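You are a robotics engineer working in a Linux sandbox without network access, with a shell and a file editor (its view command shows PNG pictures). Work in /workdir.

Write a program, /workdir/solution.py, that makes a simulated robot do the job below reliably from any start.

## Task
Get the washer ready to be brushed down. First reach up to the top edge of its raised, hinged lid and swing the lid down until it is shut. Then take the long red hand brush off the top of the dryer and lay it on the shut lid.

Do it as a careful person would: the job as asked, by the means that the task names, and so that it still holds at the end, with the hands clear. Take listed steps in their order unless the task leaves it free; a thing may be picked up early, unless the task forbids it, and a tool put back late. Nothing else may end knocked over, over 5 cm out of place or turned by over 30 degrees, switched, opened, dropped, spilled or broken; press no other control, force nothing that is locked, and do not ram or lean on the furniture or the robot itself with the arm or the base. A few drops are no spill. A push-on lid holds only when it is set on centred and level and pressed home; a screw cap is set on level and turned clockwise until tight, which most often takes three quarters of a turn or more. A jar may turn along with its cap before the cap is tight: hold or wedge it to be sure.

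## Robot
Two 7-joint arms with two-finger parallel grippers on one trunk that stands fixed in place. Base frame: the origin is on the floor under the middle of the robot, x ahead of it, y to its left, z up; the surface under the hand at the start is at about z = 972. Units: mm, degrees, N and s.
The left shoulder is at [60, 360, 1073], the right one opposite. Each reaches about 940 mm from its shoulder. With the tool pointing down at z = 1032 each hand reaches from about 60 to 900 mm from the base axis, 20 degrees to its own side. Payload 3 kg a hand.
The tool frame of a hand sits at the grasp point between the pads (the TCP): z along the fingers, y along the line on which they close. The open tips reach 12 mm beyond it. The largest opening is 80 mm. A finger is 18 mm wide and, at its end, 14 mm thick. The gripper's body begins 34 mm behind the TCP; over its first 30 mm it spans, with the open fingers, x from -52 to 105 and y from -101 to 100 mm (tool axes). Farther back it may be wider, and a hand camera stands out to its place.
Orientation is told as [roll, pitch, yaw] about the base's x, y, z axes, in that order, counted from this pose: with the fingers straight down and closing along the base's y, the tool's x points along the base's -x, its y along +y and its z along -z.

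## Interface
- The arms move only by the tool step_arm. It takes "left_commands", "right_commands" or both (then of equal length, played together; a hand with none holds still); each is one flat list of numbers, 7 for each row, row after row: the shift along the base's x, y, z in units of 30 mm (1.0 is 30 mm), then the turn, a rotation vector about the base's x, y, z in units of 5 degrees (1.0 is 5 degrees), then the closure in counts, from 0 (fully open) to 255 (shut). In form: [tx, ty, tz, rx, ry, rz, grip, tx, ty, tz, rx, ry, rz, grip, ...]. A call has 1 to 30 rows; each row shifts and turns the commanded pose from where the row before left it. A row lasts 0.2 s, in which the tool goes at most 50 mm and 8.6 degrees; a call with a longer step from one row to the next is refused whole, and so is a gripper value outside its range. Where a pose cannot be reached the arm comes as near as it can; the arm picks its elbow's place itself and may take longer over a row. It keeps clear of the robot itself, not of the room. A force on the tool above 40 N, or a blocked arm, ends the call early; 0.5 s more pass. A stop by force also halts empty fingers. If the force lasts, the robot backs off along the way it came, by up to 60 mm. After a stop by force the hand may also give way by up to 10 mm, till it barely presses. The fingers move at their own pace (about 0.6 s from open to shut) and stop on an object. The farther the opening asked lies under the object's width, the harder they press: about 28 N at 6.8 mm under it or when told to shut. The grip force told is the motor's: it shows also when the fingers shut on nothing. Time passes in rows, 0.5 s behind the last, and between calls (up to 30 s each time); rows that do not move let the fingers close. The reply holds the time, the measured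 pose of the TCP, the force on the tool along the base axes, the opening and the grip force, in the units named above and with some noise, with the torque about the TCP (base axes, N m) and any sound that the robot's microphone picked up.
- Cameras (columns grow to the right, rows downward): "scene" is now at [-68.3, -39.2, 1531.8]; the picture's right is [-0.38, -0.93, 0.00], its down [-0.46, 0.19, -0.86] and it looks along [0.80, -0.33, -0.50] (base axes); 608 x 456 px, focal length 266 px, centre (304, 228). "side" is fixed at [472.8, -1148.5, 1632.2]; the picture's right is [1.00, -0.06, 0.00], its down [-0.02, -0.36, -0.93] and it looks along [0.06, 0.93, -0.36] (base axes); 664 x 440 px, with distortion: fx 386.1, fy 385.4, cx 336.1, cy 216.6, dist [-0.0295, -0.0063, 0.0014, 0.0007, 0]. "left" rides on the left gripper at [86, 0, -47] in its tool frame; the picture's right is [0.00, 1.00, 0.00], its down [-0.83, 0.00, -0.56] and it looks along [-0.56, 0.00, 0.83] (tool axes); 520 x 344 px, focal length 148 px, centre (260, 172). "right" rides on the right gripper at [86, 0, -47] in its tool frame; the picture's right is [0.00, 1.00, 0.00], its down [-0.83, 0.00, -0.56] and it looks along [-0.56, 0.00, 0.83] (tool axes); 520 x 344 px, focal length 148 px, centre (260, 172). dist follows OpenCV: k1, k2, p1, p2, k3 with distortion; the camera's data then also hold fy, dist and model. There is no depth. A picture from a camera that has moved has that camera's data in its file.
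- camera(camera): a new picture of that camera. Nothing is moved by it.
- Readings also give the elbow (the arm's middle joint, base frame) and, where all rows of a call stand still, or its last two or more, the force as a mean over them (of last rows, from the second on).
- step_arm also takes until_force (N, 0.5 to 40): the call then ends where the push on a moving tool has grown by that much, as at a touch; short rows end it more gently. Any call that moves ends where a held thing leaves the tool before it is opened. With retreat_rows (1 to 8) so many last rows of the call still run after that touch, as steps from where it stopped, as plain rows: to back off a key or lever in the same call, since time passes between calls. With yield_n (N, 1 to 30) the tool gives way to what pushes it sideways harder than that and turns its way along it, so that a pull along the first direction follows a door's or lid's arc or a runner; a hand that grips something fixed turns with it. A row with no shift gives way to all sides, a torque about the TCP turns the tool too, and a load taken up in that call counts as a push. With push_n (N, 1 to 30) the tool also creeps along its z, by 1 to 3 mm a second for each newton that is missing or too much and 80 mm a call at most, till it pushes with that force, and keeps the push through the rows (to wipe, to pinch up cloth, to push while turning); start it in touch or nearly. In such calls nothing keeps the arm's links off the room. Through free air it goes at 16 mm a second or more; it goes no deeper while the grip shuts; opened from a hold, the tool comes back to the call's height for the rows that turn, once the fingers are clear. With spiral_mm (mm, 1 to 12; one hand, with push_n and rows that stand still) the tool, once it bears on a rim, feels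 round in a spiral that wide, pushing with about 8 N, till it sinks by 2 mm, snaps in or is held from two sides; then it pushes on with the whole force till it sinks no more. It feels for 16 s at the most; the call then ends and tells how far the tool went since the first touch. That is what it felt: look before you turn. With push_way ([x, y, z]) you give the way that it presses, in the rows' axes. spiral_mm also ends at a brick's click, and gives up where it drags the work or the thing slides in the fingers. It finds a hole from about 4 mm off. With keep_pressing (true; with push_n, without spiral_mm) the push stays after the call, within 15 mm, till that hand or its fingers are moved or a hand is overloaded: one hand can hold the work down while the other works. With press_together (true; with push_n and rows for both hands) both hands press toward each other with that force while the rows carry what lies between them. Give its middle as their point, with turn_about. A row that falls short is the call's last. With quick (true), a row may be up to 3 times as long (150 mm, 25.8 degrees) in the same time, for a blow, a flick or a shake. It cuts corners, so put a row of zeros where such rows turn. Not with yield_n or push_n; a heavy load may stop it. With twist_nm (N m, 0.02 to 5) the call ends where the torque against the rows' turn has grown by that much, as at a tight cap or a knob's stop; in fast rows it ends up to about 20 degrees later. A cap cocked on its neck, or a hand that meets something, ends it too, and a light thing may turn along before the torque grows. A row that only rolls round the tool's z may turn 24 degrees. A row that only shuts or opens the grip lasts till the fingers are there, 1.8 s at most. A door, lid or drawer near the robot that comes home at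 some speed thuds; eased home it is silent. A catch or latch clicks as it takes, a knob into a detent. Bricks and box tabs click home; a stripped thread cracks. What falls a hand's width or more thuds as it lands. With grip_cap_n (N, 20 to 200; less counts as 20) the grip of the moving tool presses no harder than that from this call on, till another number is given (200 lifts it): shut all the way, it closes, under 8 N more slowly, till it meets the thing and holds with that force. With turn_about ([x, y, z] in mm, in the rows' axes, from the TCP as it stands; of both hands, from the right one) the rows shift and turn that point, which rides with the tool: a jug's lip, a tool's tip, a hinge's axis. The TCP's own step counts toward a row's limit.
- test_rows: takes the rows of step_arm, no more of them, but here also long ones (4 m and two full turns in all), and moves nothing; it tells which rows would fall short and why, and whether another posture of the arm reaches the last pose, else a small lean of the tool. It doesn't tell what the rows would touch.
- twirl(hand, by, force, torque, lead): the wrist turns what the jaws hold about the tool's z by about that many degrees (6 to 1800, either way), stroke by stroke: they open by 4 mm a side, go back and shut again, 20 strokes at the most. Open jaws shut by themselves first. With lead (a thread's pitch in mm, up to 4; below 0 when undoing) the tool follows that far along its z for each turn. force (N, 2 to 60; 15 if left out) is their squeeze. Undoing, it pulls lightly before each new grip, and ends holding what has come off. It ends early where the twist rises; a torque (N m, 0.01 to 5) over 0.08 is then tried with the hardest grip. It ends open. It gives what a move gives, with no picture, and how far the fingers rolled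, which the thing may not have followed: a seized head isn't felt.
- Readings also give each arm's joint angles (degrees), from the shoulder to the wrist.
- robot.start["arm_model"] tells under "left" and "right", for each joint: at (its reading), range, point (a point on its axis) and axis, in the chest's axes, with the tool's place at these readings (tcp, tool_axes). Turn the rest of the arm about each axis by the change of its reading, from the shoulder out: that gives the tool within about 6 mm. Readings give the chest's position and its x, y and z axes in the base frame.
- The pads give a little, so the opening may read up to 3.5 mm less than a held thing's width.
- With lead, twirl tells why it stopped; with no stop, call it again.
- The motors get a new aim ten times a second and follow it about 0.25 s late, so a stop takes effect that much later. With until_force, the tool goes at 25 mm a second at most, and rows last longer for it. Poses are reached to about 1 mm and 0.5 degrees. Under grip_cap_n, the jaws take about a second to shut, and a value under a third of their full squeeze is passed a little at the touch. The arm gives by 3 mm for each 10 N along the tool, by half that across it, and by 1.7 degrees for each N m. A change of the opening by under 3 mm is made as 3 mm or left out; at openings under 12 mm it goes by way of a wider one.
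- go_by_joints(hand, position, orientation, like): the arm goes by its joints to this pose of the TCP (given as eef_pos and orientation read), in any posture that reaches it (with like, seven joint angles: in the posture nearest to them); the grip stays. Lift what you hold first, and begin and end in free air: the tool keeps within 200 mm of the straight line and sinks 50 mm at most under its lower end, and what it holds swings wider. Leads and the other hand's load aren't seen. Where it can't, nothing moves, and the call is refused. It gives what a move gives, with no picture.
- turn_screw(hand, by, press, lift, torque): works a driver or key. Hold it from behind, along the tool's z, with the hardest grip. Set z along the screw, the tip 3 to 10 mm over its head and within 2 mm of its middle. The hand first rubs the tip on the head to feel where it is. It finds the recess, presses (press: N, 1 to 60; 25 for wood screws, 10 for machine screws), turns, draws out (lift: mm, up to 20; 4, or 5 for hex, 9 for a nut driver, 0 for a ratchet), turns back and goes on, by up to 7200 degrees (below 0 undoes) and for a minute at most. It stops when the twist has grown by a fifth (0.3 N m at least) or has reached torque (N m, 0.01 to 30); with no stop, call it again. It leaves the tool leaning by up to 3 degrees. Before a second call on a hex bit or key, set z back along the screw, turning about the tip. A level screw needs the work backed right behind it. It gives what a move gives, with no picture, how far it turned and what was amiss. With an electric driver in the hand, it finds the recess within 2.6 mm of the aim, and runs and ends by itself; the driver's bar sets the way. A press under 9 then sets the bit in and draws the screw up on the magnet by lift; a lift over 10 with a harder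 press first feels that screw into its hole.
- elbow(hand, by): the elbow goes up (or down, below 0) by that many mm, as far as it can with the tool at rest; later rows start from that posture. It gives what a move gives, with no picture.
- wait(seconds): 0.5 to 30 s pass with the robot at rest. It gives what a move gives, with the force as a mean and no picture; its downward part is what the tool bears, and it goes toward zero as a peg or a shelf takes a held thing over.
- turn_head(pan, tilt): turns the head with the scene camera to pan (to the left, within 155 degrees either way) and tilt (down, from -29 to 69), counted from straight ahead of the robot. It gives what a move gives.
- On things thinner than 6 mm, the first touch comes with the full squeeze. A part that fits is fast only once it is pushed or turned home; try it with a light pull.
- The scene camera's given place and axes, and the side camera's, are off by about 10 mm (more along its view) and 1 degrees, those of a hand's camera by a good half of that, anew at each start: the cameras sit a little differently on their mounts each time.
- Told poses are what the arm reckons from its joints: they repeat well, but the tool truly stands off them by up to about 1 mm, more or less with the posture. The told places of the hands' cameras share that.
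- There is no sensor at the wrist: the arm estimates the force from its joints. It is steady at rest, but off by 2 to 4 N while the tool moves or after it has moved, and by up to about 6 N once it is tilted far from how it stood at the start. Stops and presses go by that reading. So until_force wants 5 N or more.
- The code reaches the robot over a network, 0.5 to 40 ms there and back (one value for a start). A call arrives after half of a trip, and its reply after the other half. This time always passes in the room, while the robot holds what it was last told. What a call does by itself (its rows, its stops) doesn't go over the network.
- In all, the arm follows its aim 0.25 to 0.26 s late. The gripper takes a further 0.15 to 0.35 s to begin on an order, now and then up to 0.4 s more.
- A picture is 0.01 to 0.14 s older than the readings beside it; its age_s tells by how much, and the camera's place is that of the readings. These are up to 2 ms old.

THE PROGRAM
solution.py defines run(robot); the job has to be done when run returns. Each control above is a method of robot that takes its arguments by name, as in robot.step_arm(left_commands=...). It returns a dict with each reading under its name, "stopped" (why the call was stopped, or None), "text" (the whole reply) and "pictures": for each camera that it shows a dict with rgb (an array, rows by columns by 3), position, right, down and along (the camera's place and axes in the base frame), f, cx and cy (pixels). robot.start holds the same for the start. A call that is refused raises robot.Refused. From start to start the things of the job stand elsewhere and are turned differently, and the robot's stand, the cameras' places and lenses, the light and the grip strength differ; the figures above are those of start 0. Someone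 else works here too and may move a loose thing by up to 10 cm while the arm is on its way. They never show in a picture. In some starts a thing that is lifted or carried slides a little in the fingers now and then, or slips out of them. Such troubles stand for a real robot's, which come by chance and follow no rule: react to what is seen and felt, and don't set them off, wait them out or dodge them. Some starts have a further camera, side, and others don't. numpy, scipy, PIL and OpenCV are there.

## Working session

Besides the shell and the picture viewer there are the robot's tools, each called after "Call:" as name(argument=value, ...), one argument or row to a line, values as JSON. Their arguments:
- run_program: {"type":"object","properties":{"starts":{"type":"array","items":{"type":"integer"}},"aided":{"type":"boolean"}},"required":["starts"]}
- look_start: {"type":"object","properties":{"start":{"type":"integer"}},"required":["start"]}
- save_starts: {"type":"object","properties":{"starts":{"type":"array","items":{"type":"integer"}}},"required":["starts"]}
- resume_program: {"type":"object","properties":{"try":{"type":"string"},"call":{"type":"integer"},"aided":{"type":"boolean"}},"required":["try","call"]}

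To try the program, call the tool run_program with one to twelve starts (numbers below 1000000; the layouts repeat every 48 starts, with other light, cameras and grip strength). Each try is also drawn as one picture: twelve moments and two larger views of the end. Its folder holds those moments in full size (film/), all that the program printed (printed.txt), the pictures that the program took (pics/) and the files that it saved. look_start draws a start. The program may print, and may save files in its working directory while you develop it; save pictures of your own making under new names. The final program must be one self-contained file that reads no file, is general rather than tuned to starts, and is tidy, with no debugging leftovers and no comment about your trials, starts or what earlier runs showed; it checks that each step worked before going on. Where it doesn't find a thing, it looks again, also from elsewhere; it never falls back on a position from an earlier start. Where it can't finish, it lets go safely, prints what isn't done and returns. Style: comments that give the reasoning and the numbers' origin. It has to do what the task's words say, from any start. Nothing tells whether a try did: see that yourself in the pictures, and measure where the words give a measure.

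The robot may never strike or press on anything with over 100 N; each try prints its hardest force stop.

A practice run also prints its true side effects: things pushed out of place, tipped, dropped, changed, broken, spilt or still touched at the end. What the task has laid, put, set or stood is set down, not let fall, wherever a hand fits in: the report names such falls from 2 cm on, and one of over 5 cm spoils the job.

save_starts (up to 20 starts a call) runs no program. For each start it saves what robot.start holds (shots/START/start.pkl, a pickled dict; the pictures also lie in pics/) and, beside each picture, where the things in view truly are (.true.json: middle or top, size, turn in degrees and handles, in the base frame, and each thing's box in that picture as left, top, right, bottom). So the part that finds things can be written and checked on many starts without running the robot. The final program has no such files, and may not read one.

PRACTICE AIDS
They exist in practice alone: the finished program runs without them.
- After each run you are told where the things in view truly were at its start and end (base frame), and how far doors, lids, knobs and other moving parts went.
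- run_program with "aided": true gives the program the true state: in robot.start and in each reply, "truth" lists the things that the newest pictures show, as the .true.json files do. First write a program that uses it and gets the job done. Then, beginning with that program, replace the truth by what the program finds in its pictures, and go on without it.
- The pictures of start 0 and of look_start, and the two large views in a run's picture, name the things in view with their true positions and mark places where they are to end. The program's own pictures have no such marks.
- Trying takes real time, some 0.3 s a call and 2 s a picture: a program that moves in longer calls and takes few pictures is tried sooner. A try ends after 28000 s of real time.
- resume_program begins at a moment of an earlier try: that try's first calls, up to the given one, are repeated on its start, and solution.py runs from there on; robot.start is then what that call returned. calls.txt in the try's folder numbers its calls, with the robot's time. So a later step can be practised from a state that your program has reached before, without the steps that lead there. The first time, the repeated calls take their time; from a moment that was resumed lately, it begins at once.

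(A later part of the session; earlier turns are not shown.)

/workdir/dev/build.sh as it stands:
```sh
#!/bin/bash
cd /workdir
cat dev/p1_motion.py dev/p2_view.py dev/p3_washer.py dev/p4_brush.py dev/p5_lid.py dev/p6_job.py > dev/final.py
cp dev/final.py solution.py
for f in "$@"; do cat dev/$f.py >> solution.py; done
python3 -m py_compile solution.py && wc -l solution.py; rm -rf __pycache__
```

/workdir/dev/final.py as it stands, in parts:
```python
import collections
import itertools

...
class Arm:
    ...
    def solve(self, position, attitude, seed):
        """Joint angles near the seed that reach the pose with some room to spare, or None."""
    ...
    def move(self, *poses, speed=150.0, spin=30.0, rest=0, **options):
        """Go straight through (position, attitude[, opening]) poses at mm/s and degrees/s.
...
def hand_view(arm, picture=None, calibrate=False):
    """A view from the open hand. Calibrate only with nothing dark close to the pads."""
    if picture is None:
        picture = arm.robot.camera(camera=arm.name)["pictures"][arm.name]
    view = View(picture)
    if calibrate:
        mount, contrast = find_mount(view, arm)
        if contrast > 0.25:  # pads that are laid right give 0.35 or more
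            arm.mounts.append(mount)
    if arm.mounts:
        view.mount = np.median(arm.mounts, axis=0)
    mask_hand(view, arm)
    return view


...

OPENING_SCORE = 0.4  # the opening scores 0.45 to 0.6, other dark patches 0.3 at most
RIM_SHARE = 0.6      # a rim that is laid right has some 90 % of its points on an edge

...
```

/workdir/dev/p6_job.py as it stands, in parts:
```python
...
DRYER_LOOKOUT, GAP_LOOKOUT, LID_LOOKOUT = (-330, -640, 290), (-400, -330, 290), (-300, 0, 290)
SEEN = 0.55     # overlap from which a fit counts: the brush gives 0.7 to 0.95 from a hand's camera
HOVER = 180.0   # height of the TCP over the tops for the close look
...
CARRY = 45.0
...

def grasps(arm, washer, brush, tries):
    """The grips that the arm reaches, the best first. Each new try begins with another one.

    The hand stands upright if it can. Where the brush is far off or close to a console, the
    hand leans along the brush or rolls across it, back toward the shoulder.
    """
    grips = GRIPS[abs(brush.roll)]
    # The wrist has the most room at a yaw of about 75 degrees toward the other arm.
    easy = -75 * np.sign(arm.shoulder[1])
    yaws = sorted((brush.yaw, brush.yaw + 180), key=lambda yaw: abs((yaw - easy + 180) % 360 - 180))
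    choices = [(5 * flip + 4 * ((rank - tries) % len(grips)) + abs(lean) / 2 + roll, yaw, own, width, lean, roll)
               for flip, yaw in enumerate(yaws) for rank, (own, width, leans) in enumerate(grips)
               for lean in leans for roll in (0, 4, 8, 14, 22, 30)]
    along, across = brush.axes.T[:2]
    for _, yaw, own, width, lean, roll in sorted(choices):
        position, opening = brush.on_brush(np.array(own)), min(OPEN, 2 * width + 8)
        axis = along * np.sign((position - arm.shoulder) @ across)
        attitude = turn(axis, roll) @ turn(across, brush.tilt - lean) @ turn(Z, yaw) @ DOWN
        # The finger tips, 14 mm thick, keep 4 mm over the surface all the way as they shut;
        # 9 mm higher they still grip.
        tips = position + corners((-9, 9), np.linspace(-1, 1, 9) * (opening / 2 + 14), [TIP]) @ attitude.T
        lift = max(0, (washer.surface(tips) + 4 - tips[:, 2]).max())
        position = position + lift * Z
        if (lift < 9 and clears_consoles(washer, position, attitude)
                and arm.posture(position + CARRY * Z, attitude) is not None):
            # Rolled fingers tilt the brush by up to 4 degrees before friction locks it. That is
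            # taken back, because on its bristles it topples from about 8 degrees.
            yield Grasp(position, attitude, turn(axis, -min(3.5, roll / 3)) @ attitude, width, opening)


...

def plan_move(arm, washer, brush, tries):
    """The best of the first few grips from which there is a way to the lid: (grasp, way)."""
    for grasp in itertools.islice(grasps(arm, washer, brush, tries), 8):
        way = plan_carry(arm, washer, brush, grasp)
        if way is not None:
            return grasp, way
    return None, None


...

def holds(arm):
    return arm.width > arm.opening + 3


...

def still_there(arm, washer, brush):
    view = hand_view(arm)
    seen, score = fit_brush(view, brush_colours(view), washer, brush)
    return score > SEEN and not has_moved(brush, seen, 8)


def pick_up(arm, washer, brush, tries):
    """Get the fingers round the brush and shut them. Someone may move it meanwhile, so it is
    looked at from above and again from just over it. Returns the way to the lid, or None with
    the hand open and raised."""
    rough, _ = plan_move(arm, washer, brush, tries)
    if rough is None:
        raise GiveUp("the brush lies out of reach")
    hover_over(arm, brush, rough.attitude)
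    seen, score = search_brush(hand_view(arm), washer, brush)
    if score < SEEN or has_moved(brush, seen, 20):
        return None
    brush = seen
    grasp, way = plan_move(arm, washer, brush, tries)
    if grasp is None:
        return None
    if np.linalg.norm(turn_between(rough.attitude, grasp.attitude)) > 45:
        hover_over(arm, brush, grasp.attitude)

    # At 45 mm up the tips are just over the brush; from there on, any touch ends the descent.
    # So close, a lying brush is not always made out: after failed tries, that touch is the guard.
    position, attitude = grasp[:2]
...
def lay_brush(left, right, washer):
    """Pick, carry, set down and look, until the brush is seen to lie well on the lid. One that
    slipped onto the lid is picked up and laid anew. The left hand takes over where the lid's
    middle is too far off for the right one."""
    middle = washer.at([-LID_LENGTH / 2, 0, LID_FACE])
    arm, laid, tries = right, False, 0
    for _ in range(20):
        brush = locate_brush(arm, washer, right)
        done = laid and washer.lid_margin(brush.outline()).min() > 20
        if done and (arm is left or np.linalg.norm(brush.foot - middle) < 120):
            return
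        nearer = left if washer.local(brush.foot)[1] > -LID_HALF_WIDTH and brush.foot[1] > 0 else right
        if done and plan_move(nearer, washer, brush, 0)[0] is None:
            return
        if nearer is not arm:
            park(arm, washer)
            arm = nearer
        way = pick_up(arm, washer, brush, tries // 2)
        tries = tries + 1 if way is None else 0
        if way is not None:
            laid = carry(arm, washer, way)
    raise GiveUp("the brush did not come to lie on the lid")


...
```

```bash
cd /workdir; dev/build.sh; awk 'length>110{print FILENAME": "FNR": "length": "$0}' solution.py; python3 -m pyflakes solution.py 2>&1 | head; grep -n -i "tria\|start\|earlier\|tries\b\|debug" solution.py | grep "#\|\"\"\"" ; python3 - <<'EOF'
import ast,re
s=open('/workdir/solution.py').read();t=ast.parse(s)
names=[]
for n in ast.walk(t):
    if isinstance(n,(ast.FunctionDef,ast.ClassDef)): names.append(n.name)
for n in t.body:
    if isinstance(n,ast.Assign):
        for x in ast.walk(n.targets[0]):
            if isinstance(x,ast.Name): names.append(x.id)
    if isinstance(n,(ast.Import,ast.ImportFrom)): names+=[a.asname or a.name for a in n.names]
print('used once:',[n for n in names if len(re.findall(r'\b'+n+r'\b',s))<2])
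EOF
sed -n '/the brush$/,/shutting the lid/p' solution.py | sed -n 1,135p
```

```text
1041 solution.py
solution.py: 99: 111:                 step = np.degrees(jacobian.T @ np.linalg.solve(jacobian @ jacobian.T + 200 * np.eye(6), error))
solution.py: 502: 112:     lines = np.clip(cv2.morphologyEx(view.shade, cv2.MORPH_BLACKHAT, np.ones((7, 7), np.uint8)) / 0.2 - 1, 0, 1)
solution.py: 838: 113:     choices = [(5 * flip + 4 * ((rank - tries) % len(grips)) + abs(lean) / 2 + roll, yaw, own, width, lean, roll)
solution.py: 883: 114:         way = [(lifted, untilt @ grasp.attitude), (clear, level), (clear, turned), (over, turned), (down, turned)]
solution.py: 954: 116:     if not arm.move((position + CARRY * Z, attitude), speed=100) and (tries > 0 or still_there(arm, washer, brush)):
python3.13: No module named pyflakes
601:        go_to_lookout(right, rough, DRYER_LOOKOUT)  # the lid could graze that hand where it starts
952:    # So close, a lying brush is not always made out: after failed tries, that touch is the guard.
used once: ['run']
# ------------------------------------------------------------------------------ the brush

def loft(*sections):
    """Corners of a convex body from (x, half width, bottom, top) cross sections."""
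    angles = np.radians(np.arange(22.5, 360, 45))
    ring = np.stack([0 * angles, np.cos(angles), np.sin(angles)], -1) / np.cos(angles[0])
    return np.vstack([[x, 0, (low + high) / 2] + ring * [0, half, (high - low) / 2]
                      for x, half, low, high in sections])


# The brush in its own axes, measured from pictures at close range: it stands on its bristles,
# and x runs from the middle of its length toward the head.
HEAD = loft((-17, 15, 43, 60), (-12, 17, 43, 60), (100, 17, 43, 60), (141, 13.5, 43, 60))
HANDLE = loft((-141, 7, 61, 69), (-106, 10.5, 54, 73), (8, 11, 48, 66))
BRISTLES = np.vstack([corners((-6, 130), (-12, 12), [43]), corners((-11, 132), (-20, 20), [0])])
BRUSH_HALF_LENGTH = 142.0
BALANCE_X = 35.0  # about where it balances
# Head and bristles make a block, 36 wide and 62 high, over this span in x and with this middle.
BLOCK_X, BLOCK_MIDDLE = (-12.0, 135.0), np.array([0, 0, 31.0])
# For each roll that the brush can rest in: how far its underside lies below the block's middle.
UNDERSIDE_X = (-141, -110, -18, -12, 8, 12, 142)
UNDERSIDES = {0: (-30, -23, -19, 31, 31, 31, 31), 90: (7, 11, 11, 18, 18, 18, 18),
              180: (38, 44, 37, 36, 35, 29, 29)}


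class Brush:
    """The brush at rest on the machines, where it may also lean on the shut lid or the soap. The
    yaw is the way that its head points; it stands at a roll of 0, or lies at 90, -90 or 180."""

    def __init__(self, washer, x, y, yaw, roll):
        self.yaw, self.roll, self.axes = yaw, roll, turn(Z, yaw)
        self.foot = np.array([x, y, washer.top])
        xs = np.linspace(-BRUSH_HALF_LENGTH, BRUSH_HALF_LENGTH, 48)
        # Its weight lies along the handle and the head, 29 and 18 mm over the block's middle.
        spine = np.c_[xs, 0 * xs, np.where(xs < BLOCK_X[0], 29, 18)] @ turn(X, roll).T
        support = washer.surface(self.at(spine)) + np.interp(xs, UNDERSIDE_X, UNDERSIDES[abs(roll)])
        # It settles at the tilt that brings its balance point lowest.
        tilts = np.linspace(-20, 20, 81)
        slopes = np.sin(np.radians(tilts))
        heights = (support + np.outer(slopes, xs)).max(axis=1)
        best = np.argmin(heights - slopes * BALANCE_X)
        self.middle, self.tilt = np.array([x, y, heights[best]]), tilts[best]
        self.own_axes = self.axes @ turn(Y, self.tilt) @ turn(X, roll)

    def at(self, local):
        """Base-frame points from level axes under the brush."""
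        return self.foot + np.asarray(local, float) @ self.axes.T

    def on_brush(self, own):
        """Base-frame points from the brush's own axes."""
        return self.middle + (own - BLOCK_MIDDLE) @ self.own_axes.T

    def outline(self):
        return self.on_brush(np.vstack([HEAD, HANDLE, BRISTLES]))


def soap_colour(view):
    """Patches of a full yellow. Bristles are paler, and reach it only in specks."""
    red, green, blue = np.moveaxis(cv2.GaussianBlur(view.rgb, (0, 0), 1), -1, 0)
    yellow = (green - blue > 0.31 * (green + 10)) & (green > 0.7 * red) & (green < 1.1 * red)
    yellow = cv2.morphologyEx(np.uint8(yellow) * view.clear, cv2.MORPH_OPEN, np.ones((5, 5), np.uint8))
    _, labels = cv2.connectedComponents(yellow)
    return yellow * (np.bincount(labels.ravel()) > 120)[labels]


def note_soap(view, washer):
    """Note the soap's outline: where the dryer looks yellow both at the height of the soap's top
    and at its foot. The brush may hide a part of it, so an outline that agrees is kept."""
    yellow = soap_colour(view)
    points = washer.at(corners(np.arange(*DRYER_X, 3), np.arange(*DRYER_Y, 3), [-HINGE_RISE]))
    for height in (0, SOAP_HEIGHT):
        pixels = view.project(points + height * Z)
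        points = points[view.inside(pixels) & (sample(yellow, pixels) > 0)]
    if len(points) > 0:  # the bar is 106 mm across its corners; specks farther off are not of it
        points = points[np.linalg.norm(points - np.median(points, axis=0), axis=1) < 100]
    if len(points) > 100 and np.mean(washer.surface(points) > washer.top) < 0.85:
        washer.soap = ConvexHull(points[:, :2]).equations


def brush_colours(view):
    """How red and how bristly each pixel looks, from 0 to 1. Wood and the orange rack are told
    from red by their green. Bristles are straw coloured or show as thin dark lines, and between
    them the head's shaded underside is a dull red."""
    red, green, blue = np.moveaxis(view.rgb, -1, 0)
    plastic = np.clip(((red - green) / (red + 10) - 0.2) / 0.35, 0, 1) * (green - blue < 0.2 * red)
    red, green, blue = np.moveaxis(cv2.GaussianBlur(view.rgb, (0, 0), 1), -1, 0)
    straw = np.clip(((green - blue) / (green + 10) - 0.1) / 0.12, 0, 1)
    lines = np.clip(cv2.morphologyEx(view.shade, cv2.MORPH_BLACKHAT, np.ones((7, 7), np.uint8)) / 0.2 - 1, 0, 1)
    dull = np.clip(((red - green) / (red + 10) - 0.06) / 0.08, 0, 1) * (red < 0.6 * np.median(red))
    bristly = np.max([straw, lines, dull], axis=0) * (red - green < 0.35 * red)
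    bristly = cv2.morphologyEx(bristly, cv2.MORPH_CLOSE, np.ones((7, 7), np.uint8))  # fill their gaps
    return np.stack([plastic, bristly * (1 - soap_colour(view))], -1) * view.clear[..., None]


def silhouette(parts, corner, shape):
    """How much of each pixel of a window the convex parts cover; drawn three times as fine."""
    fine = np.zeros((3 * shape[0], 3 * shape[1]), np.float32)
    for pixels in parts:
        ahead = pixels[pixels[:, 0] > -9999]
        if len(ahead) > 2:
            cv2.fillConvexPoly(fine, cv2.convexHull(np.int32(3 * (ahead - corner) + 1.5)), 1)
    return cv2.resize(fine, shape[::-1], interpolation=cv2.INTER_AREA)


def overlap(view, colours, brush):
    """Shared over joint area of the brush's colours in the picture and the brush as drawn.
    Straw colour beside the bristles does not count against it: that may be soap or wood."""
    parts = [view.project(brush.on_brush(part)) for part in (HEAD, HANDLE, BRISTLES)]
    left, top = np.maximum(np.vstack(parts).min(axis=0) - 20, 0).astype(int)
    right, bottom = np.maximum(np.vstack(parts).max(axis=0) + 20, 0).astype(int)
    clear = view.clear[top:bottom, left:right]
    if clear.size == 0:
        return 0.0
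    red, straw = np.moveaxis(colours[top:bottom, left:right], -1, 0)
    body, bristles = (silhouette(some, [left, top], clear.shape) * clear for some in (parts[:2], parts[2:]))
    # Seen from the bristles' side, the body shows between them; from the other, it hides them.
    if (view.origin - brush.on_brush(43 * Z)) @ brush.own_axes[:, 2] > 0:
        bristles *= 1 - body
    bare = body * (1 - bristles)
    # Ragged bristles tell less than sharp red edges: they count half, and never for much more in all.
    weight = min(0.5, (bare.sum() + 100) / (bristles.sum() + 1))
    shared = np.minimum(bare, red) + weight * np.minimum(bristles, straw + red * body)
    joint = np.maximum(bare, red * (1 - body * bristles)) + weight * bristles
    return shared.sum() / (joint.sum() + 40)  # a few dozen pixels alone must not give a good score


def fit_brush(view, colours, washer, guess, rounds=120):
    """Shift and turn the guess until it covers the colours best. Returns (brush, overlap)."""
    def moved(change):
        x, y, _ = guess.at([change[0], change[1], 0])
        return Brush(washer, x, y, guess.yaw + change[2], guess.roll)

    simplex = np.vstack([np.zeros(3), np.diag([12.0, 5.0, 3.0])])
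    fit = minimize(lambda change: -overlap(view, colours, moved(change)), np.zeros(3), method="Nelder-Mead",
                   options={"initial_simplex": simplex, "maxfev": rounds, "xatol": 0.2, "fatol": 0.002})
```

```bash
cd /workdir/dev; python3 - <<'EOF'
def sub(f,*pairs):
    s=open(f).read()
    for a,b in pairs:
        assert s.count(a)==1,(f,a,s.count(a))
        s=s.replace(a,b)
    open(f,'w').write(s)
sub('p1_motion.py',
("import collections\n",'''"""Swing the washer's lid shut, then lay the hand brush from the dryer on it.

The left hand finds the washer by its dark opening, hooks the top edge of the lid, eases it down
and presses it into its catch. The right hand finds the brush by its colours, grips it, carries
it low across the machines and sets it down by touch. Units: mm, degrees, N; base frame.
"""
import collections
'''),
("""                step = np.degrees(jacobian.T @ np.linalg.solve(jacobian @ jacobian.T + 200 * np.eye(6), error))
""","""                damped = jacobian @ jacobian.T + 200 * np.eye(6)
                step = np.degrees(jacobian.T @ np.linalg.solve(damped, error))
"""))
sub('p2_view.py',("# pads that are laid right give 0.35 or more","# a black pad is at least that much darker than what is around it"))
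sub('p4_brush.py',
("""    lines = np.clip(cv2.morphologyEx(view.shade, cv2.MORPH_BLACKHAT, np.ones((7, 7), np.uint8)) / 0.2 - 1, 0, 1)
""","""    gaps = np.ones((7, 7), np.uint8)  # wider than a bristle or the gap between two tufts
    lines = np.clip(cv2.morphologyEx(view.shade, cv2.MORPH_BLACKHAT, gaps) / 0.2 - 1, 0, 1)
"""),
("cv2.MORPH_CLOSE, np.ones((7, 7), np.uint8))  # fill their gaps","cv2.MORPH_CLOSE, gaps)"))
sub('p5_lid.py',
("# the opening scores 0.45 to 0.6, other dark patches 0.3 at most","# two thirds of the full step of 0.6, which a dark hole in a white top gives"),
("# a rim that is laid right has some 90 % of its points on an edge","# most of the rim has to lie on edges; the fingers and glare hide some"),
("# the lid could graze that hand where it starts","# out of the lid's way"))
sub('p6_job.py',
("# overlap from which a fit counts: the brush gives 0.7 to 0.95 from a hand's camera","# a fit counts where picture and drawing share well over half of their area"),
("""    choices = [(5 * flip + 4 * ((rank - tries) % len(grips)) + abs(lean) / 2 + roll, yaw, own, width, lean, roll)
               for flip""","""    choices = [(5 * flip + 4 * ((rank - retry) % len(grips)) + abs(lean) / 2 + roll,  # in degrees of roll
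                yaw, own, width, lean, roll)
               for flip"""),
('''def grasps(arm, washer, brush, tries):
    """The grips that the arm reaches, the best first. Each new try begins with another one.''','''def grasps(arm, washer, brush, retry):
    """The grips that the arm reaches, the best first. Each retry begins with another one.'''),
("""        way = [(lifted, untilt @ grasp.attitude), (clear, level), (clear, turned), (over, turned), (down, turned)]
""","""        way = [(lifted, untilt @ grasp.attitude), (clear, level),
               (clear, turned), (over, turned), (down, turned)]
"""),
("def plan_move(arm, washer, brush, tries):","def plan_move(arm, washer, brush, retry):"),
("grasps(arm, washer, brush, tries), 8)","grasps(arm, washer, brush, retry), 8)"),
("def pick_up(arm, washer, brush, tries):","def pick_up(arm, washer, brush, retry):"),
("rough, _ = plan_move(arm, washer, brush, tries)","rough, _ = plan_move(arm, washer, brush, retry)"),
("grasp, way = plan_move(arm, washer, brush, tries)","grasp, way = plan_move(arm, washer, brush, retry)"),
("""    # So close, a lying brush is not always made out: after failed tries, that touch is the guard.
    position, attitude = grasp[:2]
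    if not arm.move((position + CARRY * Z, attitude), speed=100) and (tries > 0 or still_there(arm, washer, brush)):
""","""    # So close, bristles can hide a lying brush's handle, so on a retry that touch is the guard.
    position, attitude = grasp[:2]
    blocked = arm.move((position + CARRY * Z, attitude), speed=100)
    if not blocked and (retry > 0 or still_there(arm, washer, brush)):
"""),
("""def still_there(arm, washer, brush):
""",'''def still_there(arm, washer, brush):
    """Whether the brush is within 8 mm of its place; the open fingers pass it by 15 mm or more."""
'''),
("arm, laid, tries = right, False, 0","arm, laid, misses = right, False, 0"),
("""        way = pick_up(arm, washer, brush, tries // 2)
        tries = tries + 1 if way is None else 0
""","""        way = pick_up(arm, washer, brush, misses // 2)  # one miss may just be a brush that was moved
        misses = misses + 1 if way is None else 0
"""),
("""def holds(arm):
""",'''def holds(arm):
    """Whether something keeps the fingers farther apart than they were told to be."""
'''))
EOF
cd ..; dev/build.sh dbg; awk 'length>110{print FILENAME": "FNR": "length": "$0}' dev/final.py; grep -n "tries" dev/final.py
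```

```text
1092 solution.py
```

Call:
run_program(
  starts=[48,53,56,60,66,71,72,75,77,78,50,63],
)

```text
start 48: the program ran to its end; ended at 83 s after 41 calls; force stops 0; side effects: none; picture: runs/035_start48/film.png
truly, at the start (base frame, mm): washer lid middle [796.0, 49.0, 1189.0], turned to 92.0 degrees (shut 0.0, open 104.0); hand brush middle [607.0, -532.0, 1011.0], turned 18.0 degrees; washer load size dial middle [858.0, 295.0, 1058.0], turned to 60.0 degrees (shut 0.0, open 120.0); dryer heat dial middle [904.0, -456.0, 1058.0], turned to 0.0 degrees (shut 0.0, open 120.0)
truly, at the end (base frame, mm): washer lid middle [583.0, 49.0, 985.0], turned to -0.0 degrees (shut 0.0, open 104.0); hand brush middle [586.0, 51.0, 1031.0], turned 78.0 degrees; laundry soap bar middle [550.0, -845.0, 987.0], turned -90.0 degrees
truly, parts that move: washer lid turns from 0 (shut) to 104 (open) degrees: 92 at the start, -0 to 92 on the way, -0 at the end; washer load size dial turns from 0 (shut) to 120 (open) degrees: 60 at the start, 60 to 60 on the way, 60 at the end; dryer heat dial turns from 0 (shut) to 120 (open) degrees: 0 at the start, 0 to 0 on the way, 0 at the end; dryer wrinkle care dial turns from 0 (shut) to 60 (open) degrees: 0 at the start, 0 to 0 on the way, 0 at the end; dryer timer dial turns from 0 (shut) to 180 (open) degrees: -0 at the start, -0 to -0 on the way, -0 at the end; washer start button slides from 0 (shut) to 5 (open) mm: -0 at the start, -0 to -0 on the way, -0 at the end; dryer start button slides from 0 (shut) to 5 (open) mm: -0 at the start, -0 to -0 on the way, -0 at the end; washer cycle dial turns from 0 (shut) to 250 (open) degrees: 0 at the start, 0 to 0 on the way, 0 at the end
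Done: the lid is shut and the brush lies on it.

start 53: the program ran to its end; ended at 100 s after 53 calls; force stops 0; side effects: none; picture: runs/035_start53/film.png
truly, at the start (base frame, mm): washer lid middle [796.0, -1.0, 1189.0], turned to 92.0 degrees (shut 0.0, open 104.0); hand brush middle [670.0, -689.0, 1011.0], turned 48.0 degrees; washer load size dial middle [858.0, 245.0, 1058.0], turned to 60.0 degrees (shut 0.0, open 120.0); washer temperature dial middle [858.0, 140.0, 1058.0], turned to 0.0 degrees (shut 0.0, open 120.0); dryer heat dial middle [904.0, -506.0, 1058.0], turned to 0.0 degrees (shut 0.0, open 120.0)
truly, at the end (base frame, mm): washer lid middle [583.0, -1.0, 985.0], turned to -0.0 degrees (shut 0.0, open 104.0); hand brush middle [587.0, 1.0, 1022.0], turned 90.0 degrees; laundry soap bar middle [514.0, -700.0, 987.0], turned -90.0 degrees
truly, parts that move: washer lid turns from 0 (shut) to 104 (open) degrees: 92 at the start, -0 to 92 on the way, -0 at the end; washer load size dial turns from 0 (shut) to 120 (open) degrees: 60 at the start, 60 to 60 on the way, 60 at the end; washer temperature dial turns from 0 (shut) to 120 (open) degrees: 0 at the start, 0 to 0 on the way, 0 at the end; dryer heat dial turns from 0 (shut) to 120 (open) degrees: 0 at the start, 0 to 0 on the way, 0 at the end; dryer timer dial turns from 0 (shut) to 180 (open) degrees: -0 at the start, -0 to -0 on the way, -0 at the end; dryer wrinkle care dial turns from 0 (shut) to 60 (open) degrees: 0 at the start, 0 to 0 on the way, 0 at the end; dryer start button slides from 0 (shut) to 5 (open) mm: -0 at the start, -0 to -0 on the way, -0 at the end; washer cycle dial turns from 0 (shut) to 250 (open) degrees: 0 at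 the start, 0 to 0 on the way, 0 at the end
Done: the lid is shut and the brush lies on it.

start 56: the program ran to its end; ended at 82 s after 41 calls; force stops 0; side effects: none; picture: runs/035_start56/film.png
truly, at the start (base frame, mm): washer lid middle [796.0, 49.0, 1189.0], turned to 92.0 degrees (shut 0.0, open 104.0); hand brush middle [704.0, -730.0, 1011.0], turned -115.0 degrees; washer load size dial middle [858.0, 295.0, 1058.0], turned to 60.0 degrees (shut 0.0, open 120.0); dryer heat dial middle [904.0, -456.0, 1058.0], turned to 0.0 degrees (shut 0.0, open 120.0)
truly, at the end (base frame, mm): washer lid middle [583.0, 49.0, 985.0], turned to -0.0 degrees (shut 0.0, open 104.0); hand brush middle [588.0, 49.0, 1031.0], turned -100.0 degrees; laundry soap bar middle [550.0, -770.0, 987.0], turned -90.0 degrees
truly, parts that move: washer lid turns from 0 (shut) to 104 (open) degrees: 92 at the start, -0 to 92 on the way, -0 at the end; washer load size dial turns from 0 (shut) to 120 (open) degrees: 60 at the start, 60 to 60 on the way, 60 at the end; dryer heat dial turns from 0 (shut) to 120 (open) degrees: 0 at the start, 0 to 0 on the way, 0 at the end; dryer timer dial turns from 0 (shut) to 180 (open) degrees: -0 at the start, -0 to -0 on the way, -0 at the end; dryer start button slides from 0 (shut) to 5 (open) mm: -0 at the start, -0 to -0 on the way, -0 at the end; dryer wrinkle care dial turns from 0 (shut) to 60 (open) degrees: 0 at the start, 0 to 0 on the way, 0 at the end; washer cycle dial turns from 0 (shut) to 250 (open) degrees: 0 at the start, 0 to 0 on the way, 0 at the end; washer temperature dial turns from 0 (shut) to 120 (open) degrees: 0 at the start, 0 to 0 on the way, 0 at the end
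Done: the lid is shut and the brush lies on it.

start 60: the program ran to its end; ended at 78 s after 40 calls; force stops 0; side effects: none; picture: runs/035_start60/film.png
truly, at the start (base frame, mm): washer lid middle [896.0, 249.0, 1189.0], turned to 92.0 degrees (shut 0.0, open 104.0); hand brush middle [761.0, -241.0, 1011.0], turned -92.0 degrees; laundry soap bar middle [650.0, -382.0, 987.0], turned -90.0 degrees
truly, at the end (base frame, mm): washer lid middle [683.0, 249.0, 985.0], turned to -0.0 degrees (shut 0.0, open 104.0); hand brush middle [631.0, 201.0, 1031.0], turned -92.0 degrees; laundry soap bar middle [650.0, -382.0, 987.0], turned -90.0 degrees
truly, parts that move: washer lid turns from 0 (shut) to 104 (open) degrees: 92 at the start, -0 to 92 on the way, -0 at the end; washer load size dial turns from 0 (shut) to 120 (open) degrees: 60 at the start, 60 to 60 on the way, 60 at the end; dryer heat dial turns from 0 (shut) to 120 (open) degrees: 0 at the start, 0 to 0 on the way, 0 at the end; dryer wrinkle care dial turns from 0 (shut) to 60 (open) degrees: 0 at the start, 0 to 0 on the way, 0 at the end; washer start button slides from 0 (shut) to 5 (open) mm: -0 at the start, -0 to -0 on the way, -0 at the end; dryer timer dial turns from 0 (shut) to 180 (open) degrees: -0 at the start, -0 to -0 on the way, -0 at the end; washer cycle dial turns from 0 (shut) to 250 (open) degrees: 0 at the start, 0 to 0 on the way, 0 at the end; washer temperature dial turns from 0 (shut) to 120 (open) degrees: 0 at the start, 0 to 0 on the way, 0 at the end
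Done: the lid is shut and the brush lies on it.

start 66: the program ran to its end; ended at 121 s after 67 calls; force stops 0; side effects: none; picture: runs/035_start66/film.png
truly, at the start (base frame, mm): washer lid middle [846.0, 399.0, 1189.0], turned to 92.0 degrees (shut 0.0, open 104.0); hand brush middle [792.0, -397.0, 1011.0], turned 46.0 degrees; laundry soap bar middle [600.0, -410.0, 987.0], turned -90.0 degrees
truly, at the end (base frame, mm): washer lid middle [633.0, 399.0, 985.0], turned to -0.0 degrees (shut 0.0, open 104.0); hand brush middle [629.0, 403.0, 1010.0], turned 107.0 degrees; laundry soap bar middle [600.0, -410.0, 987.0], turned -90.0 degrees
truly, parts that move: washer lid turns from 0 (shut) to 104 (open) degrees: 92 at the start, -0 to 92 on the way, -0 at the end; washer load size dial turns from 0 (shut) to 120 (open) degrees: 60 at the start, 60 to 60 on the way, 60 at the end; washer start button slides from 0 (shut) to 5 (open) mm: -0 at the start, -0 to -0 on the way, -0 at the end; dryer timer dial turns from 0 (shut) to 180 (open) degrees: -0 at the start, -0 to -0 on the way, -0 at the end; dryer start button slides from 0 (shut) to 5 (open) mm: -0 at the start, -0 to -0 on the way, -0 at the end; dryer wrinkle care dial turns from 0 (shut) to 60 (open) degrees: 0 at the start, 0 to 0 on the way, 0 at the end; dryer heat dial turns from 0 (shut) to 120 (open) degrees: 0 at the start, 0 to 0 on the way, 0 at the end; cold supply valve turns from 0 (shut) to 270 (open) degrees: 270 at the start, 270 to 270 on the way, 270 at the end
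Done: the lid is shut and the brush lies on it.

start 71: the program ran to its end; ended at 101 s after 53 calls; force stops 0; side effects: none; picture: runs/035_start71/film.png
truly, at the start (base frame, mm): washer lid middle [796.0, 49.0, 1189.0], turned to 92.0 degrees (shut 0.0, open 104.0); hand brush middle [534.0, -514.0, 1011.0], turned 116.0 degrees; washer load size dial middle [858.0, 295.0, 1058.0], turned to 60.0 degrees (shut 0.0, open 120.0); dryer heat dial middle [904.0, -456.0, 1058.0], turned to 0.0 degrees (shut 0.0, open 120.0)
truly, at the end (base frame, mm): washer lid middle [583.0, 49.0, 985.0], turned to -0.0 degrees (shut 0.0, open 104.0); hand brush middle [577.0, 48.0, 1010.0], turned 104.0 degrees; laundry soap bar middle [550.0, -752.0, 987.0], turned -90.0 degrees
truly, parts that move: washer lid turns from 0 (shut) to 104 (open) degrees: 92 at the start, -0 to 92 on the way, -0 at the end; washer load size dial turns from 0 (shut) to 120 (open) degrees: 60 at the start, 60 to 60 on the way, 60 at the end; dryer heat dial turns from 0 (shut) to 120 (open) degrees: 0 at the start, 0 to 0 on the way, 0 at the end; dryer wrinkle care dial turns from 0 (shut) to 60 (open) degrees: 0 at the start, 0 to 0 on the way, 0 at the end; dryer timer dial turns from 0 (shut) to 180 (open) degrees: -0 at the start, -0 to -0 on the way, -0 at the end; washer start button slides from 0 (shut) to 5 (open) mm: -0 at the start, -0 to -0 on the way, -0 at the end; washer cycle dial turns from 0 (shut) to 250 (open) degrees: -0 at the start, -0 to -0 on the way, -0 at the end; washer temperature dial turns from 0 (shut) to 120 (open) degrees: 0 at the start, 0 to 0 on the way, 0 at the end
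Done: the lid is shut and the brush lies on it.

start 72: the program ran to its end; ended at 78 s after 40 calls; force stops 0; side effects: none; picture: runs/035_start72/film.png
truly, at the start (base frame, mm): washer lid middle [796.0, 49.0, 1189.0], turned to 92.0 degrees (shut 0.0, open 104.0); hand brush middle [438.0, -439.0, 1011.0], turned -119.0 degrees; washer load size dial middle [858.0, 295.0, 1058.0], turned to 60.0 degrees (shut 0.0, open 120.0); washer temperature dial middle [858.0, 190.0, 1058.0], turned to 0.0 degrees (shut 0.0, open 120.0); washer start button middle [862.0, -190.0, 1056.0], slid to -0.0 (shut 0.0, open 5.0); dryer heat dial middle [904.0, -456.0, 1058.0], turned to 0.0 degrees (shut 0.0, open 120.0); laundry soap bar middle [519.0, -650.0, 987.0], turned -90.0 degrees
truly, at the end (base frame, mm): washer lid middle [583.0, 49.0, 985.0], turned to -0.0 degrees (shut 0.0, open 104.0); hand brush middle [589.0, 50.0, 1031.0], turned -89.0 degrees; laundry soap bar middle [519.0, -650.0, 987.0], turned -90.0 degrees
truly, parts that move: washer lid turns from 0 (shut) to 104 (open) degrees: 92 at the start, -0 to 92 on the way, -0 at the end; washer load size dial turns from 0 (shut) to 120 (open) degrees: 60 at the start, 60 to 60 on the way, 60 at the end; washer temperature dial turns from 0 (shut) to 120 (open) degrees: 0 at the start, 0 to 0 on the way, 0 at the end; washer start button slides from 0 (shut) to 5 (open) mm: -0 at the start, -0 to -0 on the way, -0 at the end; dryer heat dial turns from 0 (shut) to 120 (open) degrees: 0 at the start, 0 to 0 on the way, 0 at the end; washer cycle dial turns from 0 (shut) to 250 (open) degrees: 0 at the start, 0 to 0 on the way, 0 at the end
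Done: the lid is shut and the brush lies on it.

start 75: the program ran to its end; ended at 78 s after 40 calls; force stops 0; side effects: none; picture: runs/035_start75/film.png
truly, at the start (base frame, mm): washer lid middle [896.0, 249.0, 1189.0], turned to 92.0 degrees (shut 0.0, open 104.0); hand brush middle [583.0, -246.0, 1011.0], turned -174.0 degrees; laundry soap bar middle [650.0, -403.0, 987.0], turned -90.0 degrees
truly, at the end (base frame, mm): washer lid middle [683.0, 249.0, 985.0], turned to -0.0 degrees (shut 0.0, open 104.0); hand brush middle [630.0, 203.0, 1031.0], turned -100.0 degrees; laundry soap bar middle [650.0, -403.0, 987.0], turned -90.0 degrees
truly, parts that move: washer lid turns from 0 (shut) to 104 (open) degrees: 92 at the start, -0 to 92 on the way, -0 at the end; washer temperature dial turns from 0 (shut) to 120 (open) degrees: 0 at the start, 0 to 0 on the way, 0 at the end; washer cycle dial turns from 0 (shut) to 250 (open) degrees: 0 at the start, 0 to 0 on the way, 0 at the end; washer load size dial turns from 0 (shut) to 120 (open) degrees: 60 at the start, 60 to 60 on the way, 60 at the end; washer start button slides from 0 (shut) to 5 (open) mm: -0 at the start, -0 to -0 on the way, -0 at the end
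Done: the lid is shut and the brush lies on it.

start 77: the program ran to its end; ended at 83 s after 41 calls; force stops 0; side effects: none; picture: runs/035_start77/film.png
truly, at the start (base frame, mm): washer lid middle [896.0, 249.0, 1189.0], turned to 92.0 degrees (shut 0.0, open 104.0); hand brush middle [818.0, -294.0, 1011.0], turned 1.0 degrees; laundry soap bar middle [650.0, -374.0, 987.0], turned -90.0 degrees
truly, at the end (base frame, mm): washer lid middle [683.0, 249.0, 985.0], turned to -0.0 degrees (shut 0.0, open 104.0); hand brush middle [613.0, 172.0, 1031.0], turned -73.0 degrees; laundry soap bar middle [650.0, -374.0, 987.0], turned -90.0 degrees
truly, parts that move: washer lid turns from 0 (shut) to 104 (open) degrees: 92 at the start, -0 to 92 on the way, -0 at the end; washer load size dial turns from 0 (shut) to 120 (open) degrees: 60 at the start, 60 to 60 on the way, 60 at the end; dryer heat dial turns from 0 (shut) to 120 (open) degrees: 0 at the start, 0 to 0 on the way, 0 at the end; dryer wrinkle care dial turns from 0 (shut) to 60 (open) degrees: 0 at the start, 0 to 0 on the way, 0 at the end; dryer timer dial turns from 0 (shut) to 180 (open) degrees: -0 at the start, -0 to -0 on the way, -0 at the end; washer start button slides from 0 (shut) to 5 (open) mm: -0 at the start, -0 to -0 on the way, -0 at the end; dryer start button slides from 0 (shut) to 5 (open) mm: -0 at the start, -0 to -0 on the way, -0 at the end
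Done: the lid is shut and the brush lies on it.

start 78: the program ran to its end; ended at 85 s after 41 calls; force stops 0; side effects: none; picture: runs/035_start78/film.png
truly, at the start (base frame, mm): washer lid middle [796.0, 49.0, 1189.0], turned to 92.0 degrees (shut 0.0, open 104.0); hand brush middle [469.0, -601.0, 1011.0], turned 44.0 degrees; dryer heat dial middle [904.0, -456.0, 1058.0], turned to 0.0 degrees (shut 0.0, open 120.0); laundry soap bar middle [638.0, -650.0, 987.0], turned -90.0 degrees
truly, at the end (base frame, mm): washer lid middle [583.0, 49.0, 985.0], turned to -0.0 degrees (shut 0.0, open 104.0); hand brush middle [586.0, 58.0, 1031.0], turned 89.0 degrees; laundry soap bar middle [638.0, -650.0, 987.0], turned -90.0 degrees
truly, parts that move: washer lid turns from 0 (shut) to 104 (open) degrees: 92 at the start, -0 to 92 on the way, -0 at the end; dryer heat dial turns from 0 (shut) to 120 (open) degrees: 0 at the start, 0 to 0 on the way, 0 at the end; dryer wrinkle care dial turns from 0 (shut) to 60 (open) degrees: 0 at the start, 0 to 0 on the way, 0 at the end; dryer timer dial turns from 0 (shut) to 180 (open) degrees: -0 at the start, -0 to -0 on the way, -0 at the end; dryer door turns from 0 (shut) to 115 (open) degrees: 0 at the start, 0 to 0 on the way, 0 at the end; washer cycle dial turns from 0 (shut) to 250 (open) degrees: -0 at the start, -0 to -0 on the way, -0 at the end; washer temperature dial turns from 0 (shut) to 120 (open) degrees: 0 at the start, 0 to 0 on the way, 0 at the end; washer load size dial turns from 0 (shut) to 120 (open) degrees: 60 at the start, 60 to 60 on the way, 60 at the end
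Done: the lid is shut and the brush lies on it.

start 50: the program ran to its end; ended at 84 s after 41 calls; force stops 0; side effects: none; picture: runs/035_start50/film.png
truly, at the start (base frame, mm): washer lid middle [796.0, 49.0, 1189.0], turned to 92.0 degrees (shut 0.0, open 104.0); hand brush middle [506.0, -493.0, 1011.0], turned 173.0 degrees; washer load size dial middle [858.0, 295.0, 1058.0], turned to 60.0 degrees (shut 0.0, open 120.0); washer temperature dial middle [858.0, 190.0, 1058.0], turned to -0.0 degrees (shut 0.0, open 120.0); dryer heat dial middle [904.0, -456.0, 1058.0], turned to 0.0 degrees (shut 0.0, open 120.0); laundry soap bar middle [610.0, -650.0, 987.0], turned -90.0 degrees
truly, at the end (base frame, mm): washer lid middle [583.0, 49.0, 985.0], turned to -0.0 degrees (shut 0.0, open 104.0); hand brush middle [592.0, 53.0, 1031.0], turned 98.0 degrees; laundry soap bar middle [610.0, -650.0, 987.0], turned -90.0 degrees
truly, parts that move: washer lid turns from 0 (shut) to 104 (open) degrees: 92 at the start, -0 to 92 on the way, -0 at the end; washer load size dial turns from 0 (shut) to 120 (open) degrees: 60 at the start, 60 to 60 on the way, 60 at the end; washer temperature dial turns from 0 (shut) to 120 (open) degrees: -0 at the start, -0 to -0 on the way, -0 at the end; dryer heat dial turns from 0 (shut) to 120 (open) degrees: 0 at the start, 0 to 0 on the way, 0 at the end; dryer wrinkle care dial turns from 0 (shut) to 60 (open) degrees: 0 at the start, 0 to 0 on the way, 0 at the end; washer cycle dial turns from 0 (shut) to 250 (open) degrees: -0 at the start, -0 to -0 on the way, -0 at the end; washer start button slides from 0 (shut) to 5 (open) mm: -0 at the start, -0 to -0 on the way, -0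 at the end
Done: the lid is shut and the brush lies on it.

start 63: the program ran to its end; ended at 82 s after 40 calls; force stops 0; side effects: none; picture: runs/035_start63/film.png
truly, at the start (base frame, mm): washer lid middle [796.0, 49.0, 1189.0], turned to 92.0 degrees (shut 0.0, open 104.0); hand brush middle [507.0, -448.0, 1011.0], turned 42.0 degrees; laundry soap bar middle [550.0, -619.0, 987.0], turned -90.0 degrees; washer start button middle [862.0, -190.0, 1056.0], slid to -0.0 (shut 0.0, open 5.0); dryer heat dial middle [904.0, -456.0, 1058.0], turned to 0.0 degrees (shut 0.0, open 120.0)
truly, at the end (base frame, mm): washer lid middle [583.0, 49.0, 985.0], turned to -0.0 degrees (shut 0.0, open 104.0); hand brush middle [585.0, 48.0, 1031.0], turned 87.0 degrees; laundry soap bar middle [550.0, -619.0, 987.0], turned -90.0 degrees
truly, parts that move: washer lid turns from 0 (shut) to 104 (open) degrees: 92 at the start, -0 to 92 on the way, -0 at the end; washer start button slides from 0 (shut) to 5 (open) mm: -0 at the start, -0 to -0 on the way, -0 at the end; dryer heat dial turns from 0 (shut) to 120 (open) degrees: 0 at the start, 0 to 0 on the way, 0 at the end; dryer wrinkle care dial turns from 0 (shut) to 60 (open) degrees: 0 at the start, 0 to 0 on the way, 0 at the end; washer cycle dial turns from 0 (shut) to 250 (open) degrees: 0 at the start, 0 to 0 on the way, 0 at the end; washer temperature dial turns from 0 (shut) to 120 (open) degrees: 0 at the start, 0 to 0 on the way, 0 at the end; washer load size dial turns from 0 (shut) to 120 (open) degrees: 60 at the start, 60 to 60 on the way, 60 at the end
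Done: the lid is shut and the brush lies on it.
```

```bash
cd /workdir; python3 dev/rep.py 035 | cut -c1-420; cat runs/035_start*/printed.txt | sort | uniq -c
```

```text
start48 ang(92.40, 0.42) swing:T err3 <45.1 click> press_lid:T S606,-528,19:.85 S606,-531,19:.92 F603,-533,19:.95 carry:T S584,45,79:.94
start50 ang(91.20, 0.46) swing:T err4 <45.1 click> press_lid:T S505,-493,172:.88 S504,-492,172:.95 F506,-492,173:.95 carry:T S591,54,97:.95
start53 ang(92.40, 0.52) swing:T err3 <44.8 click> press_lid:T S667,-693,48:.86 S670,-690,48:.91 F668,-692,47:.92 !!65.4 the held thing left the tool; the carry:F S730,-743,46r180:.90 S735,-739,45r180:.91 F734,-738,45r180:.87 carry:T S589,-0,90r180:.88
start56 ang(92.00, 0.46) swing:T err3 <44.0 click> press_lid:T S705,-733,-116:.82 S704,-731,-116:.89 F705,-732,-116:.90 carry:T S588,48,-100:.88
start60 ang(92.60, 0.47) swing:T err5 <43.9 click> press_lid:T S759,-242,-93:.84 S761,-244,-93:.91 F761,-244,-93:.92 carry:T S631,198,-93:.90
start63 ang(92.40, 0.38) swing:T err4 <44.6 click> press_lid:T S509,-449,42:.88 S508,-448,42:.91 F504,-449,42:.94 carry:T S585,45,87:.96
start66 ang(91.60, 0.46) swing:T err3 <44.4 click> press_lid:T S789,-399,46:.82 S787,-400,46:.91 F788,-399,46:.94 carry:T S509,237,106:.94 S511,239,106:.95 F510,240,106:.96 !!95.9 the held thing left the tool; the carry:F S645,363,103r-90:.92 S644,363,103r-90:.92 F643,365,102r-90:.86 carry:T S636,403,107r-90:.94
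start71 ang(92.40, 0.46) swing:T err4 <44.6 click> press_lid:T S534,-515,116:.87 S534,-511,116:.84 F541,-524,117:.82 !!68.0 the held thing left the tool; the carry:F S536,-414,101r-90:.94 S534,-410,101r-90:.88 F536,-410,100r-90:.84 carry:T S585,52,104r-90:.85
start72 ang(92.00, 0.42) swing:T err3 <43.5 click> press_lid:T S436,-439,-120:.86 S438,-439,-119:.93 F437,-439,-119:.95 carry:T S589,49,-90:.92
start75 ang(92.60, 0.43) swing:T err3 <43.0 click> press_lid:T S579,-245,-174:.89 S581,-246,-174:.94 F581,-246,-174:.94 carry:T S629,200,-100:.90
start77 ang(92.20, 0.48) swing:T err3 <44.7 click> press_lid:T S824,-294,1:.80 S814,-293,2:.95 F815,-293,2:.95 carry:T S612,177,-74:.97
start78 ang(92.20, 0.49) swing:T err2 <45.3 click> press_lid:T S466,-600,44:.91 S462,-607,44:.93 F467,-603,44:.92 carry:T S585,52,89:.94
     12 Done: the lid is shut and the brush lies on it.
```

View /workdir/runs/035_start77/film.png

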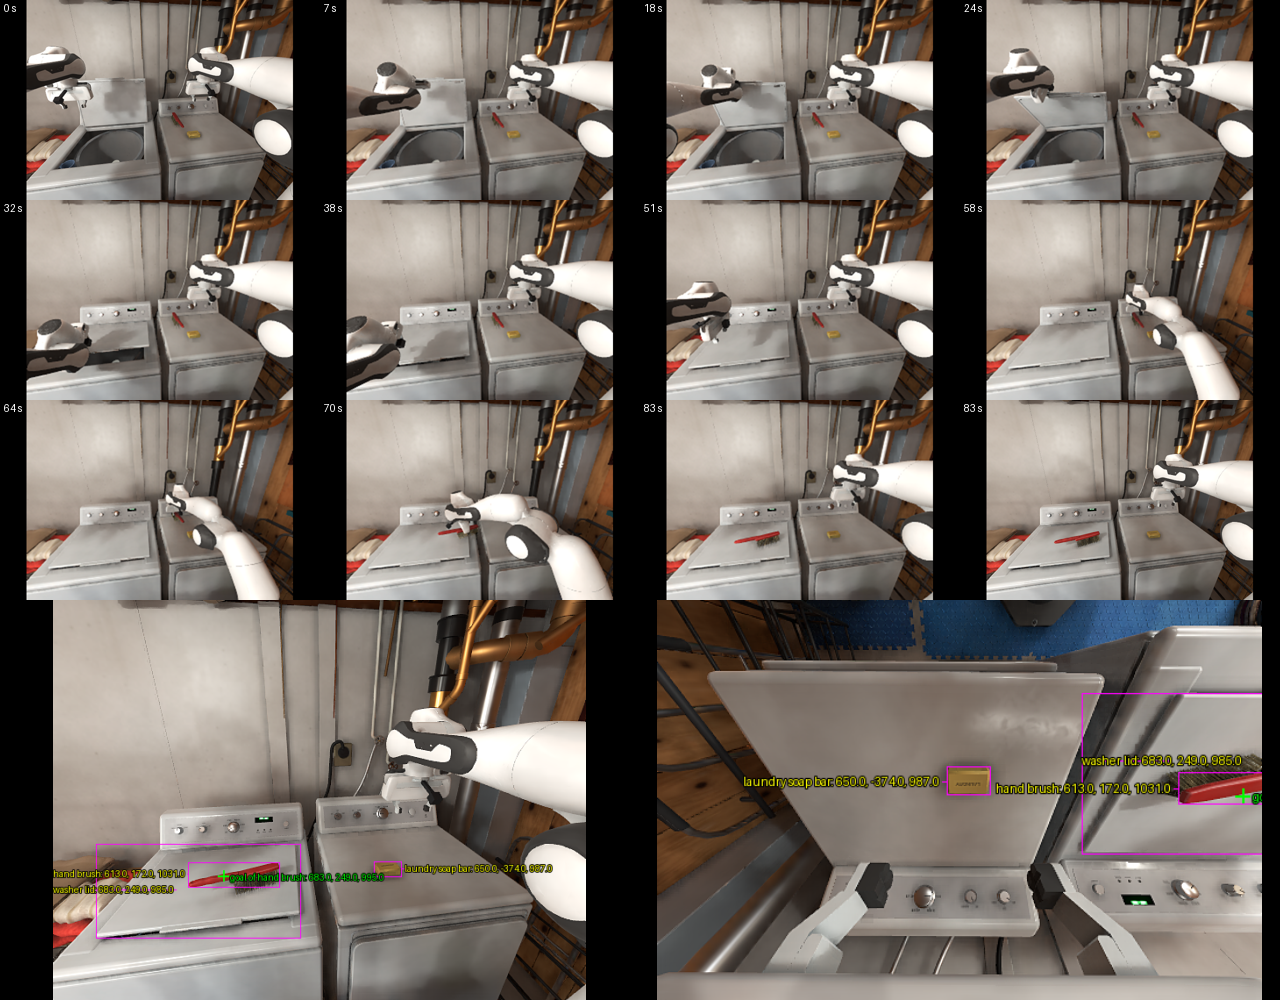

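```bash
cd /workdir; dev/build.sh; cmp solution.py dev/final.py && grep -c "_LOG\|truth\|open(" solution.py; md5sum solution.py
```

```text
1054 solution.py
0
d73d85ca3ca52e24f8eaeb4337c47416  solution.py
```

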